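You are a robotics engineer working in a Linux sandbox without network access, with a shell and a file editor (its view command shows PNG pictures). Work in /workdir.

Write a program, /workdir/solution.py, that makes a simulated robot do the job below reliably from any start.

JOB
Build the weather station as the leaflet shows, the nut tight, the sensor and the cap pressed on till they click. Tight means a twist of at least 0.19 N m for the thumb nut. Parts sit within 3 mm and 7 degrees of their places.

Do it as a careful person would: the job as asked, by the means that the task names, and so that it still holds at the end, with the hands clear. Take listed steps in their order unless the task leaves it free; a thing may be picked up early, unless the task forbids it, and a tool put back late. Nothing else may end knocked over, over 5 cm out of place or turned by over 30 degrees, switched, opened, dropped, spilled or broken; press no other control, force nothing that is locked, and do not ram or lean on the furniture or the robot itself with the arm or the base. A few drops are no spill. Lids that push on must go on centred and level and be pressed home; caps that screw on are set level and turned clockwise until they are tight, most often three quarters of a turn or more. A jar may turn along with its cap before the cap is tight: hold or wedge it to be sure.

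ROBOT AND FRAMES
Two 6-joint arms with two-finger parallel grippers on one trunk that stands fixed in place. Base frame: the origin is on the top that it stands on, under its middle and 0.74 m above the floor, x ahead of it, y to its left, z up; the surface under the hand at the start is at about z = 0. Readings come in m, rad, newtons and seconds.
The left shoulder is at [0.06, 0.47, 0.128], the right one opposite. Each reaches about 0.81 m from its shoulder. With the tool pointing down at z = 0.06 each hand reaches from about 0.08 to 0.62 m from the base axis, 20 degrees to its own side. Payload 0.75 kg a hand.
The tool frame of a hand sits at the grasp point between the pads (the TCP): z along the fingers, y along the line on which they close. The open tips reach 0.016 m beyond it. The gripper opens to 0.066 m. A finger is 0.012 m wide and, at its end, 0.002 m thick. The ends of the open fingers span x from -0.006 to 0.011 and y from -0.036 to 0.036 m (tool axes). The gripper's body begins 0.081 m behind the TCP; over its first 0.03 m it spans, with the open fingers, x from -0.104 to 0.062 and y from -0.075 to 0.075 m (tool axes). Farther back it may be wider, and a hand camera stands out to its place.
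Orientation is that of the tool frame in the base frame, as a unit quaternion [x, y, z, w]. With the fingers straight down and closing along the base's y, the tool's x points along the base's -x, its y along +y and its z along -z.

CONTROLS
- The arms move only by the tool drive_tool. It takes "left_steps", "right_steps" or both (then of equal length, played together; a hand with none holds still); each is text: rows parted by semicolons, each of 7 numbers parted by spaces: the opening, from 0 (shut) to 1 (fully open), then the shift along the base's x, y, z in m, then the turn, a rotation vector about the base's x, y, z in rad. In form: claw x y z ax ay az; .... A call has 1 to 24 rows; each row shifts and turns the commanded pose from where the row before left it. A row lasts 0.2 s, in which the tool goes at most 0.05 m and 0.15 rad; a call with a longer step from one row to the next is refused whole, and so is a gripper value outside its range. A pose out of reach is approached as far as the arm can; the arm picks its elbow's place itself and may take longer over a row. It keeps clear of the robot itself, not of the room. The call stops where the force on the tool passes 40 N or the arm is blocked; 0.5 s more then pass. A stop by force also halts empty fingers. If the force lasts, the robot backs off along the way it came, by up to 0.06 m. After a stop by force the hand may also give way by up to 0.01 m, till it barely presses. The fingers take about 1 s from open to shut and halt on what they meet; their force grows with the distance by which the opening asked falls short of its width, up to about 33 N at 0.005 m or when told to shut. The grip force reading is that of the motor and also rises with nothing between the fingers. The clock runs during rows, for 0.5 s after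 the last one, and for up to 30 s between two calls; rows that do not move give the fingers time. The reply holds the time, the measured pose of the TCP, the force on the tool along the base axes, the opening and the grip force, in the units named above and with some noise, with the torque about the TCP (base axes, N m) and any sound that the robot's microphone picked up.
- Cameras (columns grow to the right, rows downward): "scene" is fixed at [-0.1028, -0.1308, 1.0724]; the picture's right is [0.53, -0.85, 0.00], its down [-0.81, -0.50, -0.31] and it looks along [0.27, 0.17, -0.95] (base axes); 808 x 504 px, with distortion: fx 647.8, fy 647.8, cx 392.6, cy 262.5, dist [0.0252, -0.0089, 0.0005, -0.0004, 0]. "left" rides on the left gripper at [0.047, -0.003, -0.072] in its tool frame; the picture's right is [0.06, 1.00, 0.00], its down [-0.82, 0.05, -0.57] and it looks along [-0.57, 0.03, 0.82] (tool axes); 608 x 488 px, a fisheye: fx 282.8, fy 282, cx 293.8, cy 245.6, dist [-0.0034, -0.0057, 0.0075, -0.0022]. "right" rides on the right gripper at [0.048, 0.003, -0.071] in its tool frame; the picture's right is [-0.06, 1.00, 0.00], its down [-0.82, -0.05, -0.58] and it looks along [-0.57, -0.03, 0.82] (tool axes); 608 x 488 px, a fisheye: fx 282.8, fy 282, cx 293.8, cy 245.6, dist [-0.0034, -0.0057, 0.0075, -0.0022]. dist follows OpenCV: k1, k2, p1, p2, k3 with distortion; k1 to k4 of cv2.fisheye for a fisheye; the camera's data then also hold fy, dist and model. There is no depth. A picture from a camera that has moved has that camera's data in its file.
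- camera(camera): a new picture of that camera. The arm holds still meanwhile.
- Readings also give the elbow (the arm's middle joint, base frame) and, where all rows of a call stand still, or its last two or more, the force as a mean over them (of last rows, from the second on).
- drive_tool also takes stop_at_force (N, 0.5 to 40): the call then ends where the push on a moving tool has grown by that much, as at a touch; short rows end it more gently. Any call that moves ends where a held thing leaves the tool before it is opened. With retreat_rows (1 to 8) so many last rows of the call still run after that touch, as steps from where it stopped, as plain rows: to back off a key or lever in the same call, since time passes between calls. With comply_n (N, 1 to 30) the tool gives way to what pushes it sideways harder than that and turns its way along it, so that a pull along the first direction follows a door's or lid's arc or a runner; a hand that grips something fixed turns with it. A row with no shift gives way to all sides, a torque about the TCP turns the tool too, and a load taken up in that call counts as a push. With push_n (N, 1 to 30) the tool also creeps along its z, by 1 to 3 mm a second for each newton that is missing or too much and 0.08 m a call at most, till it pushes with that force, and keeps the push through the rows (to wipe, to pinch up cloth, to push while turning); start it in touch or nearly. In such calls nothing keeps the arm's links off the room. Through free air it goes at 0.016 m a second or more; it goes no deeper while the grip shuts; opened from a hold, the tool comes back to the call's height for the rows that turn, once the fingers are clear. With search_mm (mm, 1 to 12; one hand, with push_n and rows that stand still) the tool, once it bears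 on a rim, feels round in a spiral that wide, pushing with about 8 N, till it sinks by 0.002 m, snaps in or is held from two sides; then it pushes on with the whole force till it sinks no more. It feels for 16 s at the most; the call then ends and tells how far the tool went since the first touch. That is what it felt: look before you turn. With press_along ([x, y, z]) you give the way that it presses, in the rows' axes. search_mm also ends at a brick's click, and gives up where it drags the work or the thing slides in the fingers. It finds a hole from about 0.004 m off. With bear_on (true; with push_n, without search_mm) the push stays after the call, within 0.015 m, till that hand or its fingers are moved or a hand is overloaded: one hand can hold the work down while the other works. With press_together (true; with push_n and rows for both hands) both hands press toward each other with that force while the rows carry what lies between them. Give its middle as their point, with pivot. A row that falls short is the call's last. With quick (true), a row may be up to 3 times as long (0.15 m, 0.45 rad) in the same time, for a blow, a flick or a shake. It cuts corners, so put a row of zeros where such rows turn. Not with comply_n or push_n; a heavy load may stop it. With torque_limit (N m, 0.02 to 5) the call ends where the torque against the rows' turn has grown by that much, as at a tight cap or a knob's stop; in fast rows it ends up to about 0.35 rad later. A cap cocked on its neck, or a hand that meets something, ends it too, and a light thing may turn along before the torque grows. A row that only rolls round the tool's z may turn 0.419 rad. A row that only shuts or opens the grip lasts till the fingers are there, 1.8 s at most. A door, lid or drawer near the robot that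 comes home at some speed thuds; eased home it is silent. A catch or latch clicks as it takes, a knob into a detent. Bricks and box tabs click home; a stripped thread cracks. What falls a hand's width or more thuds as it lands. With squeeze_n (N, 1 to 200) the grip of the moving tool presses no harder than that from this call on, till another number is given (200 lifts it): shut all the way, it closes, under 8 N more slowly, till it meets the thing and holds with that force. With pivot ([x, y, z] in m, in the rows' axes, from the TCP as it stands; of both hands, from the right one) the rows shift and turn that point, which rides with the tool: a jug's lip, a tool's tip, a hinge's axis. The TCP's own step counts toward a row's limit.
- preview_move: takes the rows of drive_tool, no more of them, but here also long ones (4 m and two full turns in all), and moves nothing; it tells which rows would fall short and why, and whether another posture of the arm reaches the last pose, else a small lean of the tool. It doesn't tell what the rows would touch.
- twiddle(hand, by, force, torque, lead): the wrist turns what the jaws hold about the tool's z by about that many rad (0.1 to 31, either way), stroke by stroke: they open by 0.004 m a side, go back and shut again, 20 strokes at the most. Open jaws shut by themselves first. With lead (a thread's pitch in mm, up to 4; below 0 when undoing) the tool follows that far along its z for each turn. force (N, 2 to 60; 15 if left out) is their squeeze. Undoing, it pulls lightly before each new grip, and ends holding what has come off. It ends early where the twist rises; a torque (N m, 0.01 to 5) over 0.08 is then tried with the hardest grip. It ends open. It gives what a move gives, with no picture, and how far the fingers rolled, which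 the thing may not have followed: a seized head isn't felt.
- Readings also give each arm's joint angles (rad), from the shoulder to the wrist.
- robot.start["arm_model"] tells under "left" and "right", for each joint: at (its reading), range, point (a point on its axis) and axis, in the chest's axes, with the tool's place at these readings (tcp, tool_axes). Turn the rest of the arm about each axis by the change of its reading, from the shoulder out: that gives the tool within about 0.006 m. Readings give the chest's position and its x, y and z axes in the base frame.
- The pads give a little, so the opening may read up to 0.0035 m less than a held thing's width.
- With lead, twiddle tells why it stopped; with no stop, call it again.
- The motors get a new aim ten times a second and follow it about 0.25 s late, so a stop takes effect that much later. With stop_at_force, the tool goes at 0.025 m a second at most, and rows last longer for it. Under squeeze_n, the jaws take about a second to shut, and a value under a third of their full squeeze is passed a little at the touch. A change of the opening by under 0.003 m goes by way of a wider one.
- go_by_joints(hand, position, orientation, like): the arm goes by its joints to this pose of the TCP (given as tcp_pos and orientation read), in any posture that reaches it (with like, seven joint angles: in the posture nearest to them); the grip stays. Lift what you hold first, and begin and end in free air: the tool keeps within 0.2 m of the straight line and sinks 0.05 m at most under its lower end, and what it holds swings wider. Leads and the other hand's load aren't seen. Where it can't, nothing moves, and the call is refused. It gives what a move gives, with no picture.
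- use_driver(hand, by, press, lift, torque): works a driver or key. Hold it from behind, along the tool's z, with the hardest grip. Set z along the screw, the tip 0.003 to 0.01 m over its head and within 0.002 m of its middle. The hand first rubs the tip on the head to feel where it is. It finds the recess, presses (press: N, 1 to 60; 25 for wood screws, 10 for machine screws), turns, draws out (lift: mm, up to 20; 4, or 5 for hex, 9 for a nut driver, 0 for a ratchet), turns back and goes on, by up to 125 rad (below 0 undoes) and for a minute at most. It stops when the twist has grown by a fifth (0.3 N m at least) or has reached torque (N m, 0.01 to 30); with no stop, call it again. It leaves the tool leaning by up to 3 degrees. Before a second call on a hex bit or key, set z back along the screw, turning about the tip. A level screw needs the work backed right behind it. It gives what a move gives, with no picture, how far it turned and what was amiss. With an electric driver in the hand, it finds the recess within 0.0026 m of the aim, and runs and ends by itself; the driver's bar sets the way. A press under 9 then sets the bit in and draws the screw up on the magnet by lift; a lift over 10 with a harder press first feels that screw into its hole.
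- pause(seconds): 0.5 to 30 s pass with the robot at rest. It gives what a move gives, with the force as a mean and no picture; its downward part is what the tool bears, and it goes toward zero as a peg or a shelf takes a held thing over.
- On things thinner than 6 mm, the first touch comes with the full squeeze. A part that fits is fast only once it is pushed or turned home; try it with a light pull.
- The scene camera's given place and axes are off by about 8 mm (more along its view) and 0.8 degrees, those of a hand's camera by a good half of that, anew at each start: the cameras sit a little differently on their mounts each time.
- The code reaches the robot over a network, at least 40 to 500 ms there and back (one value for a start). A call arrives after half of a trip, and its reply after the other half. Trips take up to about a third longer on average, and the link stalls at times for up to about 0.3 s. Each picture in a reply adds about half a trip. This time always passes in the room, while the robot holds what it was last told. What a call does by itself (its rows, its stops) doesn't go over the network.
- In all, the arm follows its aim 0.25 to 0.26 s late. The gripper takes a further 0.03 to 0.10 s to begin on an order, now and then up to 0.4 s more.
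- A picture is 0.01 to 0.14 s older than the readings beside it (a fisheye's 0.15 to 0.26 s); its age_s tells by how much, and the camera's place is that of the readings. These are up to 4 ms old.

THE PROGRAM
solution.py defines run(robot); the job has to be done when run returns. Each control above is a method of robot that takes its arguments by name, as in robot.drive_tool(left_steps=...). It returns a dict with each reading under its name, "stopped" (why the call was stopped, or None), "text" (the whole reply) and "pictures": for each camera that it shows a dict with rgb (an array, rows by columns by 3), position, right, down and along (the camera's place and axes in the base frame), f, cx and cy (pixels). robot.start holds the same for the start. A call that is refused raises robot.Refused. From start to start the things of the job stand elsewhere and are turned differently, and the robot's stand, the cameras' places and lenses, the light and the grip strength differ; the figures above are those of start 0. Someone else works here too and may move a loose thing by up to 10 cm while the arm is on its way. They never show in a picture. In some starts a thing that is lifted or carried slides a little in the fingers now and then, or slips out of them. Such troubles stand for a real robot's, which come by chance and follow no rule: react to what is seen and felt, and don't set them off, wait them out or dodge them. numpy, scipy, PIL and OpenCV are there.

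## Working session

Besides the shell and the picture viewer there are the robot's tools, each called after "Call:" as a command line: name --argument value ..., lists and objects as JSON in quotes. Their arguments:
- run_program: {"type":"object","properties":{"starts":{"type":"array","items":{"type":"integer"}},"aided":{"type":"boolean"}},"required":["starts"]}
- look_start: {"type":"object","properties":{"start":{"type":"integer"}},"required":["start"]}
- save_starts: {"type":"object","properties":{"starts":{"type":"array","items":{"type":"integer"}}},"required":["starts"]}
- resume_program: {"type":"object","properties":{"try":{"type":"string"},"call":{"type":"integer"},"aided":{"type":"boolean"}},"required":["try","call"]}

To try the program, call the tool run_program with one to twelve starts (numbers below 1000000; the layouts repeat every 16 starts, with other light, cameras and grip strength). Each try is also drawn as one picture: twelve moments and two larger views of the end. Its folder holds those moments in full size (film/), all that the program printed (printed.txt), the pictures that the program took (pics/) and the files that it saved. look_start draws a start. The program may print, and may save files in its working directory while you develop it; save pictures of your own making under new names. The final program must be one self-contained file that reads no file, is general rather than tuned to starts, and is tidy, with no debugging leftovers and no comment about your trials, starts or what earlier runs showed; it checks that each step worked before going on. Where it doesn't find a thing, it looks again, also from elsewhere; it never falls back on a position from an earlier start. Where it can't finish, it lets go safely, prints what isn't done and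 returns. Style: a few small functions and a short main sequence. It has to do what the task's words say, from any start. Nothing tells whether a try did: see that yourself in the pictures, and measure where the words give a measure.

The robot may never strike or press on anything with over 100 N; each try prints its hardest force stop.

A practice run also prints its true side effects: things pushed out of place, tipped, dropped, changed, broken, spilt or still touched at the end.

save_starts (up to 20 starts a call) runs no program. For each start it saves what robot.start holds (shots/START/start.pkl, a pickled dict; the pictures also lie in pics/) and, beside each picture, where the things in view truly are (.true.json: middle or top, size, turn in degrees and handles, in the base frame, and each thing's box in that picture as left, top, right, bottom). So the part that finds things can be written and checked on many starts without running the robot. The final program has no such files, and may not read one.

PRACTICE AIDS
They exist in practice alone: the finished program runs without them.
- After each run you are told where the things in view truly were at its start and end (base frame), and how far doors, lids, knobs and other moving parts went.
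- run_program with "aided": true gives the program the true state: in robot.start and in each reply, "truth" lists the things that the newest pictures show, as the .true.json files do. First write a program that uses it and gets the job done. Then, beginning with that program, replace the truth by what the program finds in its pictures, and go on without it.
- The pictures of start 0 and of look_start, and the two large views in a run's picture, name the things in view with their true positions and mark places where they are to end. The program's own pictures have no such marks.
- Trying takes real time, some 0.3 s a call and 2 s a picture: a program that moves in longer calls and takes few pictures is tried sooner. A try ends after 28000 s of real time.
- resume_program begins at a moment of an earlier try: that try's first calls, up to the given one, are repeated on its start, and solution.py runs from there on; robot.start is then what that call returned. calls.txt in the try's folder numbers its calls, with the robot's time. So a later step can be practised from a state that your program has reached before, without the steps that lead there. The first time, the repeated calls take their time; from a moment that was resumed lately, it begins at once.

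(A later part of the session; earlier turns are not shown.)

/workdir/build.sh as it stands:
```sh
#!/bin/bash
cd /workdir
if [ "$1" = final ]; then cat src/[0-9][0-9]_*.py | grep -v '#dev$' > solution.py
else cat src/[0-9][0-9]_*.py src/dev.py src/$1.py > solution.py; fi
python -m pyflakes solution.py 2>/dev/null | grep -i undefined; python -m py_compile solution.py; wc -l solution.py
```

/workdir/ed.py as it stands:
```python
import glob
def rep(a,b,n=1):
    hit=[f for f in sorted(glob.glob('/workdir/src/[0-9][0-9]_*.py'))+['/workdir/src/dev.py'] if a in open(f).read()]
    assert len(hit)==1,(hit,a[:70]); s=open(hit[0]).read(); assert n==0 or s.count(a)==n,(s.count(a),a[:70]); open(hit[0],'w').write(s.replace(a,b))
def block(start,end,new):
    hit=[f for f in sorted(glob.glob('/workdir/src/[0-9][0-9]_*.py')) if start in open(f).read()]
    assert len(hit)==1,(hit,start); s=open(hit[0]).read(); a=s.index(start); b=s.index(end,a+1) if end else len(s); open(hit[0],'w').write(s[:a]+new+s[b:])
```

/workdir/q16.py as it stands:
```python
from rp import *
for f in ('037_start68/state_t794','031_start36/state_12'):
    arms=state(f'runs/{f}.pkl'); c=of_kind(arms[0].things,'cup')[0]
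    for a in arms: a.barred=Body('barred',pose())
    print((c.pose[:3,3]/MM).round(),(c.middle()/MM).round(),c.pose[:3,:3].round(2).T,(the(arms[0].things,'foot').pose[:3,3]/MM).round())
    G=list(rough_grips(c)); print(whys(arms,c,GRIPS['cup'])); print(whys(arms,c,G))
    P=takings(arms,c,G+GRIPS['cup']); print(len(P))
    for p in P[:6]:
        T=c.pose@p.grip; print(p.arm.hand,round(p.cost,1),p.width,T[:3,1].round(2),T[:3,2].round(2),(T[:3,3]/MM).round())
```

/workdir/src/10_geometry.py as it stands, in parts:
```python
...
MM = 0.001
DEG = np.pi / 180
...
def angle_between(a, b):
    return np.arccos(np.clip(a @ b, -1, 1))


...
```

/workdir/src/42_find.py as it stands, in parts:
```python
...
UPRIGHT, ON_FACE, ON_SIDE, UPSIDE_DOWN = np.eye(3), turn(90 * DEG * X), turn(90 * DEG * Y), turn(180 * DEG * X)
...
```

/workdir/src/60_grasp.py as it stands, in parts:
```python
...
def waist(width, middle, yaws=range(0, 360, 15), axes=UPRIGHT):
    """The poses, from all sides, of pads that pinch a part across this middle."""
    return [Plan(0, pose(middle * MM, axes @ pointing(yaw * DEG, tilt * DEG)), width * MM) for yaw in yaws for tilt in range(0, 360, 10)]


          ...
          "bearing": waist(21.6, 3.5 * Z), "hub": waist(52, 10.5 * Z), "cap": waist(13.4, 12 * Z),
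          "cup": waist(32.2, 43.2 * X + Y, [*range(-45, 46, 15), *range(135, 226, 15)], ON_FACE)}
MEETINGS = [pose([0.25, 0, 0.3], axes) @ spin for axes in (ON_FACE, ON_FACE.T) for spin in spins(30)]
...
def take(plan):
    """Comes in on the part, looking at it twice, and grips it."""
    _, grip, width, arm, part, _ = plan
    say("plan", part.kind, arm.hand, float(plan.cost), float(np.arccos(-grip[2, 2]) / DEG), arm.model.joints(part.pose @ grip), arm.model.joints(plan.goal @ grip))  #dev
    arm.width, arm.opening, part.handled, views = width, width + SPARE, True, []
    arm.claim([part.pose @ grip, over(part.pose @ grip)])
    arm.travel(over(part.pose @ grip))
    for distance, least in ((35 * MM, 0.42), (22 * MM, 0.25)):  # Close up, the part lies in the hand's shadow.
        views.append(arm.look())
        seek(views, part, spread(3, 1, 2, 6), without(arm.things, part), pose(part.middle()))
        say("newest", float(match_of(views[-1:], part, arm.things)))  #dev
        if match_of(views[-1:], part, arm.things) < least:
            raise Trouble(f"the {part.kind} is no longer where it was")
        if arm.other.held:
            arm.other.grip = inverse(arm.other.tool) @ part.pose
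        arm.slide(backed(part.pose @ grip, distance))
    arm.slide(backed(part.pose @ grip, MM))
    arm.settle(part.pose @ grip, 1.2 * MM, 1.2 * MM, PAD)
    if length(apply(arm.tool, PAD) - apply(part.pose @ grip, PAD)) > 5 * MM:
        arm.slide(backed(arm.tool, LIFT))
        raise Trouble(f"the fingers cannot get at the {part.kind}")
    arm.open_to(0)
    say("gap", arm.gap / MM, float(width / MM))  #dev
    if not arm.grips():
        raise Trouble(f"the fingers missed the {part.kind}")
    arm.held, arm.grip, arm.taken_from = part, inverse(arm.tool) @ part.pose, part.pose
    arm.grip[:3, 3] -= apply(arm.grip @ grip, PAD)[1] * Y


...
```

```bash
cd /workdir && export OMP_NUM_THREADS=1 && python - <<'EOF'
from ed import *
rep('''[*range(-45, 46, 15), *range(135, 226, 15)], ON_FACE)}''','''[*range(-45, 46, 15), *range(135, 226, 15)], ON_FACE) + waist(6.6, -16 * Z, (90, -90))}''')
rep('''float(np.arccos(-grip[2, 2]) / DEG)''','''float(angle_between(grip[:3, 2], -Z) / DEG), float(width / MM)''')
EOF
./build.sh f; python q16.py; python mock.py 20
```

```text
1933 solution.py
[ 88. -12.   8.] [ 54. -39.   7.] [[-0.77 -0.62  0.15]
 [ 0.11  0.1   0.99]
 [-0.62  0.78 -0.01]] [222.  65.   2.]
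[('left', {'barred': 12, 'range': 4}), ('right', {'barred': 12, 'range': 4})]
[('left', {'jump': 4, 'barred': 366, 'slack5': 7, 'range': 102, 'slack4': 1, 'rotor:link': 2, 'rotor:palm': 11, 'ok': 3, 'post:palm': 8}), ('right', {'range': 16, 'barred': 421, 'slack4': 6, 'jump': 10, 'slack3': 1, 'slack5': 16, 'table': 3, 'ok': 11, 'rotor:palm': 14, 'post:palm': 5, 'post:link': 1})]
14
right 1.3 0.0066 [-0.77 -0.62  0.15] [-0.48  0.42 -0.76] [102. -27.  22.]
left 1.3 0.0066 [ 0.77  0.62 -0.15] [ 0.   -0.24 -0.97] [100. -24.  21.]
right 1.3 0.0066 [ 0.77  0.62 -0.15] [-0.48  0.42 -0.76] [105. -31.  18.]
right 1.4 0.0066 [-0.77 -0.62  0.15] [-0.55  0.53 -0.64] [103. -28.  22.]
right 1.8 0.0066 [ 0.77  0.62 -0.15] [ 0.   -0.24 -0.97] [100. -24.  21.]
right 2.5 0.0066 [-0.83 -0.55  0.04] [-0.37  0.51 -0.78] [101. -27.  22.]
[ 86. -12.   6.] [ 53. -41.   3.] [[-0.75 -0.65  0.1 ]
 [ 0.1   0.04  0.99]
 [-0.65  0.76  0.04]] [223.  54.  -0.]
[('left', {'barred': 12, 'range': 4}), ('right', {'barred': 12, 'range': 4})]
[('left', {'barred': 359, 'slack3': 1, 'jump': 4, 'slack5': 10, 'range': 104, 'slack4': 3, 'rotor:link': 2, 'ok': 20, 'post:palm': 16, 'slack2': 1}), ('right', {'range': 22, 'barred': 411, 'slack4': 5, 'jump': 17, 'slack5': 18, 'table': 3, 'board:palm': 6, 'ok': 29, 'post:palm': 7, 'post:link': 2})]
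49
left 0.3 0.0066 [ 0.75  0.65 -0.1 ] [-0.21  0.09 -0.97] [101. -28.  18.]
left 0.4 0.0066 [-0.75 -0.65  0.1 ] [-0.32  0.22 -0.92] [ 98. -24.  20.]
right 0.4 0.0066 [ 0.75  0.65 -0.1 ] [-0.32  0.22 -0.92] [102. -29.  17.]
left 0.4 0.0066 [ 0.75  0.65 -0.1 ] [-0.32  0.22 -0.92] [102. -29.  17.]
right 0.5 0.0066 [-0.75 -0.65  0.1 ] [-0.41  0.35 -0.84] [ 99. -26.  20.]
left 0.5 0.0066 [ 0.75  0.65 -0.1 ] [-0.1  -0.04 -0.99] [100. -26.  19.]
-- 20 sen r 3.8, foo l 0.7, sen r 0.3, lou l 0.3, lou l 0.0, lou l 0.1, lou l 0.3, roo l 0.3, nut r 0.0, bea r 0.0, hub r 0.0, cap l 0.0, cup l 1.2, rot l 1.9, cup r 1.8, cup r 2.8, rot l 1.4, cup r 1.2, left 0 t=0 cpu=47
calls 554 rows 3314 cpu 46
```

```bash
cd /workdir && cat src/10_geometry.py src/20_views.py src/90_main.py | head -330
```

```text
"""Builds the weather station of the leaflet with two soft arms and their hand cameras.

The arms first calibrate themselves from their own pictures. Every part is then found by fitting
its outline to pictures, and is picked, measured in the hand, steered to its place and checked.
Poses are 4 x 4 matrices in the base frame. Lengths are in m, those of the shapes in mm.
"""
import collections
import functools
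import itertools

import cv2
import numpy as np
from scipy.spatial import ConvexHull
from scipy.spatial.distance import cdist
from scipy.spatial.transform import Rotation

MM = 0.001
DEG = np.pi / 180
X, Y, Z = np.eye(3)
DICE = np.random.default_rng(0)


class Trouble(Exception):
    """A step did not work as planned."""


# ---------------------------------------------------------------- poses

def pose(position=(0, 0, 0), axes=np.eye(3)):
    result = np.eye(4)
    result[:3, :3], result[:3, 3] = axes, position
    return result


def turn(vector):
    return cv2.Rodrigues(np.asarray(vector, float))[0]


def turned(vector):
    return pose(axes=turn(vector))


def inverse(frame):
    return pose(-frame[:3, :3].T @ frame[:3, 3], frame[:3, :3].T)


def apply(frame, points):
    return points @ frame[:3, :3].T + frame[:3, 3]


def shifted(frame, shift):
    return pose(frame[:3, 3] + shift, frame[:3, :3])


def stepped(frame, step):
    """The frame shifted by step[:3] and turned about its own origin by step[3:]."""
    return pose(frame[:3, 3] + step[:3], turn(step[3:]) @ frame[:3, :3])


def step_between(start, end):
    rotation = Rotation.from_matrix(end[:3, :3] @ start[:3, :3].T)
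    return np.concatenate([end[:3, 3] - start[:3, 3], rotation.as_rotvec()])


def length(vectors):
    return np.sqrt(np.sum(np.square(vectors), axis=-1))


def unit(vectors):
    return vectors / np.maximum(length(vectors), 1e-12)[..., None]


def heading(angle):
    return np.array([np.cos(angle), np.sin(angle), 0])


def bearing_of(vector):
    return np.arctan2(vector[1], vector[0])


def wrapped(angle, period=2 * np.pi):
    return (angle + period / 2) % period - period / 2


def angle_between(a, b):
    return np.arccos(np.clip(a @ b, -1, 1))


# ---------------------------------------------------------------- arm kinematics

SIDE = {"left": 1, "right": -1}
UPPER_ARM, FOREARM, HAND = np.array([0.05955, 0, 0.3]), 0.3, 0.19974
FULL_RANGE = np.array([[-3.03, -1.8, 0.25, -3.03, 0.05, -3.03], [3.03, 1.21, 3.1, 3.03, 2.18, 3.03]])
JOINT_RANGE = np.array([[-3.0, -1.7, 0.42, -2.9, 0.22, -3.0], [3.0, 1.15, 3.0, 2.9, 2.12, 3.0]])
EASY_RANGE = JOINT_RANGE + [[0.2], [-0.2]]
CAMERA_MOUNT = {"left": pose([0.0474, -0.0029, -0.071], turn([-0.49064, -0.46182, 1.45901])),
                "right": pose([0.0474, 0.0029, -0.071], turn([-0.46856, -0.49797, 1.57385]))}


def shoulder(hand):
    return np.array([0.06, 0.47 * SIDE[hand], 0.128])


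def chain(hand, q):
    """The tool's pose as the motors read it, and a point and the axis of each joint."""
    upper = turn(q[0] * Z) @ turn(q[1] * Y)
    lower = upper @ turn((q[2] - np.pi / 2) * Y) @ turn(q[3] * X)
    tool = lower @ turn((q[4] + np.pi / 2) * Y) @ turn(q[5] * Z)
    root = shoulder(hand)
    elbow = root + upper @ UPPER_ARM
    wrist = elbow + lower[:, 0] * FOREARM
    return (pose(wrist + tool[:, 2] * HAND, tool), np.array([root, root, elbow, wrist, wrist, wrist]),
            np.array([Z, upper[:, 1], upper[:, 1], lower[:, 0], lower[:, 1], tool[:, 2]]))


def joints_for(hand, tool):
    """The joint angles at which the motors read this pose; out of reach, the elbow comes out straight."""
    wrist = tool[:3, 3] - tool[:3, 2] * HAND - shoulder(hand)
    upper, crook = length(UPPER_ARM), np.arctan2(UPPER_ARM[0], UPPER_ARM[2])
    bend = np.arccos(np.clip((wrist @ wrist - upper ** 2 - FOREARM ** 2) / (2 * upper * FOREARM), -1, 1))
    lean = np.arctan2(length(wrist[:2]), wrist[2]) - np.arctan2(FOREARM * np.sin(bend), upper + FOREARM * np.cos(bend))
    m = (turn(bearing_of(wrist) * Z) @ turn((lean + bend - np.pi / 2) * Y)).T @ tool[:3, :3]
    return np.array([bearing_of(wrist), lean - crook, bend + crook, np.arctan2(m[1, 2], -m[2, 2]),
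                     np.arccos(np.clip(m[0, 2], -1, 1)), np.arctan2(m[0, 1], -m[0, 0])])


def weight_torques(tool, points, axes):
    """The torques of the arm's own weight about its joints."""
    middles = [(points[1] + points[2]) / 2, (points[2] + points[3]) / 2, points[3] + tool[:3, :3] @ [-0.015, 0, 0.09]]
    levers = np.array(middles)[:, None] - points
    borne = np.arange(6) < np.array([[2], [3], [6]])
    return 7.8 * np.sum(borne * (axes[:, 1] * levers[..., 0] - axes[:, 0] * levers[..., 1]), axis=0)


class ArmModel:
    """Where a hand and its camera truly are: errors of the stand, joints, camera mount and flex."""
    SPREAD = np.array([8, 8, 8, 10, 10, 1, 15, 15, 15, 60, 40, 40, 5, 5, 5, 7, 7, 7, 0.01, 1, 2, 5, 5, 5]) * 1e-3

    def __init__(self, hand):
        self.hand, self.errors = hand, np.zeros(24)

    def tool(self, q):
        e = self.errors
        true_q = q + e[6:12] + e[18:] * weight_torques(*chain(self.hand, q))
        stand = pose(shoulder(self.hand))
        return stepped(stand, e[:6]) @ inverse(stand) @ chain(self.hand, true_q)[0]

    def mount(self):
        return stepped(CAMERA_MOUNT[self.hand], self.errors[12:18])

    def joints(self, tool, rounds=3):
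        q = nominal = joints_for(self.hand, tool)
        for _ in range(rounds):
            q = q + wrapped(nominal - joints_for(self.hand, self.tool(q)))
        return q


# ---------------------------------------------------------------- pictures

class View:
    """A hand camera's picture, with the joint angles and the finger gap at which it was taken."""

    def __init__(self, picture, model, q, gap):
        self.lens, self.model, self.q, self.gap = picture, model, q, gap
        self.rgb, self.focal = picture["rgb"], picture["f"]
        self.locate()

    def locate(self):
        self.tool = self.model.tool(self.q)
        self.camera = self.tool @ self.model.mount()
        self.hands = [fingers(self.tool, self.gap)]

    def stretch(self, angle):
        k, square = self.lens["dist"], angle * angle
        return 1 + square * (k[0] + square * (k[1] + square * (k[2] + square * k[3])))

    def pixels(self, points):
        x, y, z = np.moveaxis(apply(inverse(self.camera), points), -1, 0)
        radius = np.maximum(np.hypot(x, y), 1e-9)
        angle = np.minimum(np.arctan2(radius, z), 1.5)
        scale = angle * self.stretch(angle) / radius
        return np.stack([self.lens["cx"] + self.focal * scale * x, self.lens["cy"] + self.lens["fy"] * scale * y], -1)

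    def rays(self, pixels):
        """Unit rays in the camera's axes."""
        flat = (pixels - [self.lens["cx"], self.lens["cy"]]) / [self.focal, self.lens["fy"]]
        angle = length(flat)
        for _ in range(4):
            angle = length(flat) / self.stretch(angle)
        return np.column_stack([unit(flat) * np.sin(angle)[:, None], np.cos(angle)])

    def shows(self, pixels, rim=6):
        size = np.array(self.rgb.shape[1::-1])
        inside = np.all((pixels > rim) & (pixels < size - 1 - rim), axis=-1)
        return inside & (length(pixels - [self.lens["cx"], self.lens["cy"]]) < 1.07 * self.focal - rim)

    def open_area(self, bodies, rim):
        """The part of the picture that neither the lens's rim, the fingers nor these bodies cover."""
        area = cv2.circle(np.zeros(self.rgb.shape[:2], np.uint8), (round(self.lens["cx"]), round(self.lens["cy"])),
                          round(1.07 * self.focal), 1, -1)
        for body in self.hands + bodies:
            for solid in body.shape:
                pixels = self.pixels(apply(body.pose, solid.edges[:, 0]))
                pixels = pixels[length(pixels - [self.lens["cx"], self.lens["cy"]]) < 1.4 * self.focal]
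                if len(pixels):
                    cv2.fillConvexPoly(area, cv2.convexHull(pixels.round().astype(np.int32)), 0)
        return cv2.erode(area, np.ones((2 * rim + 1, 2 * rim + 1)))


def sample(image, pixels):
    return cv2.remap(image, pixels.astype(np.float32), None, cv2.INTER_LINEAR, borderMode=cv2.BORDER_CONSTANT)


# ---------------------------------------------------------------- calibration

def features(view):
    finder = cv2.SIFT_create(1200, contrastThreshold=0.02, enable_precise_upscale=True)
    points, marks = finder.detectAndCompute(cv2.cvtColor(view.rgb, cv2.COLOR_RGB2GRAY), view.open_area([], 22))
    return (view.rays(np.array([p.pt for p in points])), np.array([p.size for p in points]),
            np.sqrt(marks / marks.sum(axis=1, keepdims=True)))


def match_views(views):
    """For features seen twice: the numbers of both views, both rays, and how unsharp they are."""
    found = [features(view) for view in views]
    matches = []
    for i, j in itertools.combinations(range(len(views)), 2):
        likeness = found[i][2] @ found[j][2].T
        a, b = np.arange(len(likeness)), likeness.argmax(axis=1)
        best, mutual = likeness[a, b], likeness.argmax(axis=0)[b] == a
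        likeness[a, b] = 0
        keep = mutual & (1 - best < 0.6 * (1 - likeness.max(axis=1)))
        u, v, size = found[i][0][a[keep]], found[j][0][b[keep]], found[i][1][a[keep]] + found[j][1][b[keep]]
        if len(u) >= 15:
            agree = cv2.findEssentialMat(u[:, :2] / u[:, 2:], v[:, :2] / v[:, 2:], np.eye(3), cv2.RANSAC, 0.99, 0.006, 100)[1]
            if agree is not None and agree.sum() >= 12:
                matches += [(i, j, u[k], v[k], np.hypot(1, size[k] / 12)) for k in np.flatnonzero(agree)]
    return [np.array(column) for column in zip(*matches)]


def match_rays(views, matches):
    """For each match, in the base frame: the way between both cameras, both rays and the first camera's place."""
    i, j, u, v, _ = matches
    cameras = np.array([view.camera for view in views])
    a, b = np.einsum("nij,nj->ni", cameras[i, :3, :3], u), np.einsum("nij,nj->ni", cameras[j, :3, :3], v)
    return cameras[j, :3, 3] - cameras[i, :3, 3], a, b, cameras[i, :3, 3]


def match_misses(views, matches):
    """The angles by which matched rays miss each other, and their slopes for a step of either camera."""
    (base, a, b, _), blur = match_rays(views, matches), matches[4]
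    across_a, across_b, normal = np.cross(base, a), np.cross(b, base), np.cross(a, b)
    scale = np.sqrt(length(across_a) ** 2 + length(across_b) ** 2 + 1e-6)[:, None]
    miss = np.sum(base * normal, axis=1, keepdims=True) / scale
    by_shift = normal - miss * (np.cross(a, across_a) - np.cross(b, across_b)) / scale
    weight = 1 / (scale * blur[:, None])
    return (miss[:, 0] / blur, np.hstack([-by_shift, np.cross(a, across_b)]) * weight,
            np.hstack([by_shift, np.cross(b, across_a)]) * weight)


def camera_slopes(view, models):
    """How the view's camera moves with each error of the arm models."""
    slopes = np.zeros((6, len(models), 24))
    for k in range(24):
        view.model.errors[k] += 1e-5
        moved = view.model.tool(view.q) @ view.model.mount()
        view.model.errors[k] -= 1e-5
        slopes[:, models.index(view.model), k] = step_between(view.camera, moved) / 1e-5
    return slopes.reshape(6, -1)


def calibrate(models, views, matches):
    """Sets the arm models so that the rays of matched features meet."""
    stiffness = np.tile(ArmModel.SPREAD, len(models)) ** -2
    for scale in np.r_[np.geomspace(0.05, 0.002, 12), [0.002] * 4]:
        miss, by_first, by_second = match_misses(views, matches)
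        slopes = np.zeros((len(miss), len(stiffness)))
        for k, view in enumerate(views):
            own = camera_slopes(view, models)
            slopes[matches[0] == k] += by_first[matches[0] == k] @ own
            slopes[matches[1] == k] += by_second[matches[1] == k] @ own
        weighted = slopes.T * (0.1 / scale ** 2 / (1 + (miss / scale) ** 2) ** 2)
        errors = np.concatenate([model.errors for model in models])
        errors -= np.linalg.solve(weighted @ slopes + np.diag(stiffness), weighted @ miss + stiffness * errors)
        for model, part in zip(models, errors.reshape(-1, 24)):
            model.errors = part
        for view in views:
            view.locate()
    return np.median(abs(miss))


def landmarks(views, matches):
    """The points at which matched rays meet."""
    base, a, b, eyes = match_rays(views, matches)
    normal = np.cross(a, b)
    depth = np.sum(np.cross(base, b) * unit(normal), axis=1) / np.maximum(length(normal), 0.01)
    sure = (length(normal) > 0.12) & (abs(np.sum(base * unit(normal), axis=1)) < MM) & (depth > 0) & (depth < 0.7)
    return (eyes + a * depth[:, None])[sure]


def plane_through(points, widths, slopes):
    """The plane z = slopes . (x, y, 1) that most points lie on, narrowed down from a first guess."""
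    terms = np.column_stack([points[:, :2], np.ones(len(points))])
    crowd = np.sum(cdist(points, points[::len(points) // 500 + 1]) < 0.02, axis=1) + 1
    for width in widths:
        miss = points[:, 2] - terms @ slopes
        weighted = terms.T / (1 + (miss / width) ** 2) ** 2 / np.sqrt(crowd)
        slopes = slopes + np.linalg.solve(weighted @ terms + 0.01 * np.eye(3), weighted @ miss)
    return slopes, abs(points[:, 2] - terms @ slopes) < 2 * widths[-1]


def level(models, views, points):
    """Sets both stands so that the table, the lowest layer of points near z = 0, lies at z = 0."""
    points = points[abs(points[:, 2] + 2 * MM) < 9 * MM]
    slopes, _ = plane_through(points, np.geomspace(3, 0.6, 12) * MM, np.quantile(points[:, 2], 0.25) * Z)
    table = pose(slopes[2] * Z, turn([slopes[1], -slopes[0], 0]))
    for model in models:
        stand = pose(shoulder(model.hand))
        model.errors[:6] = step_between(stand, inverse(table) @ stepped(stand, model.errors[:6]))
    for view in views:
        view.locate()


def run(robot):
    arms, steps = make_arms(robot), list(STEPS)
    if succeeds(arms, survey):
        while steps and succeeds(arms, *steps[0][1:]):
            steps.pop(0)
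    succeeds(arms, withdraw_both)
    print(f"Not done: {', '.join(step[0] for step in steps)}." if steps else "The weather station is built.")
```

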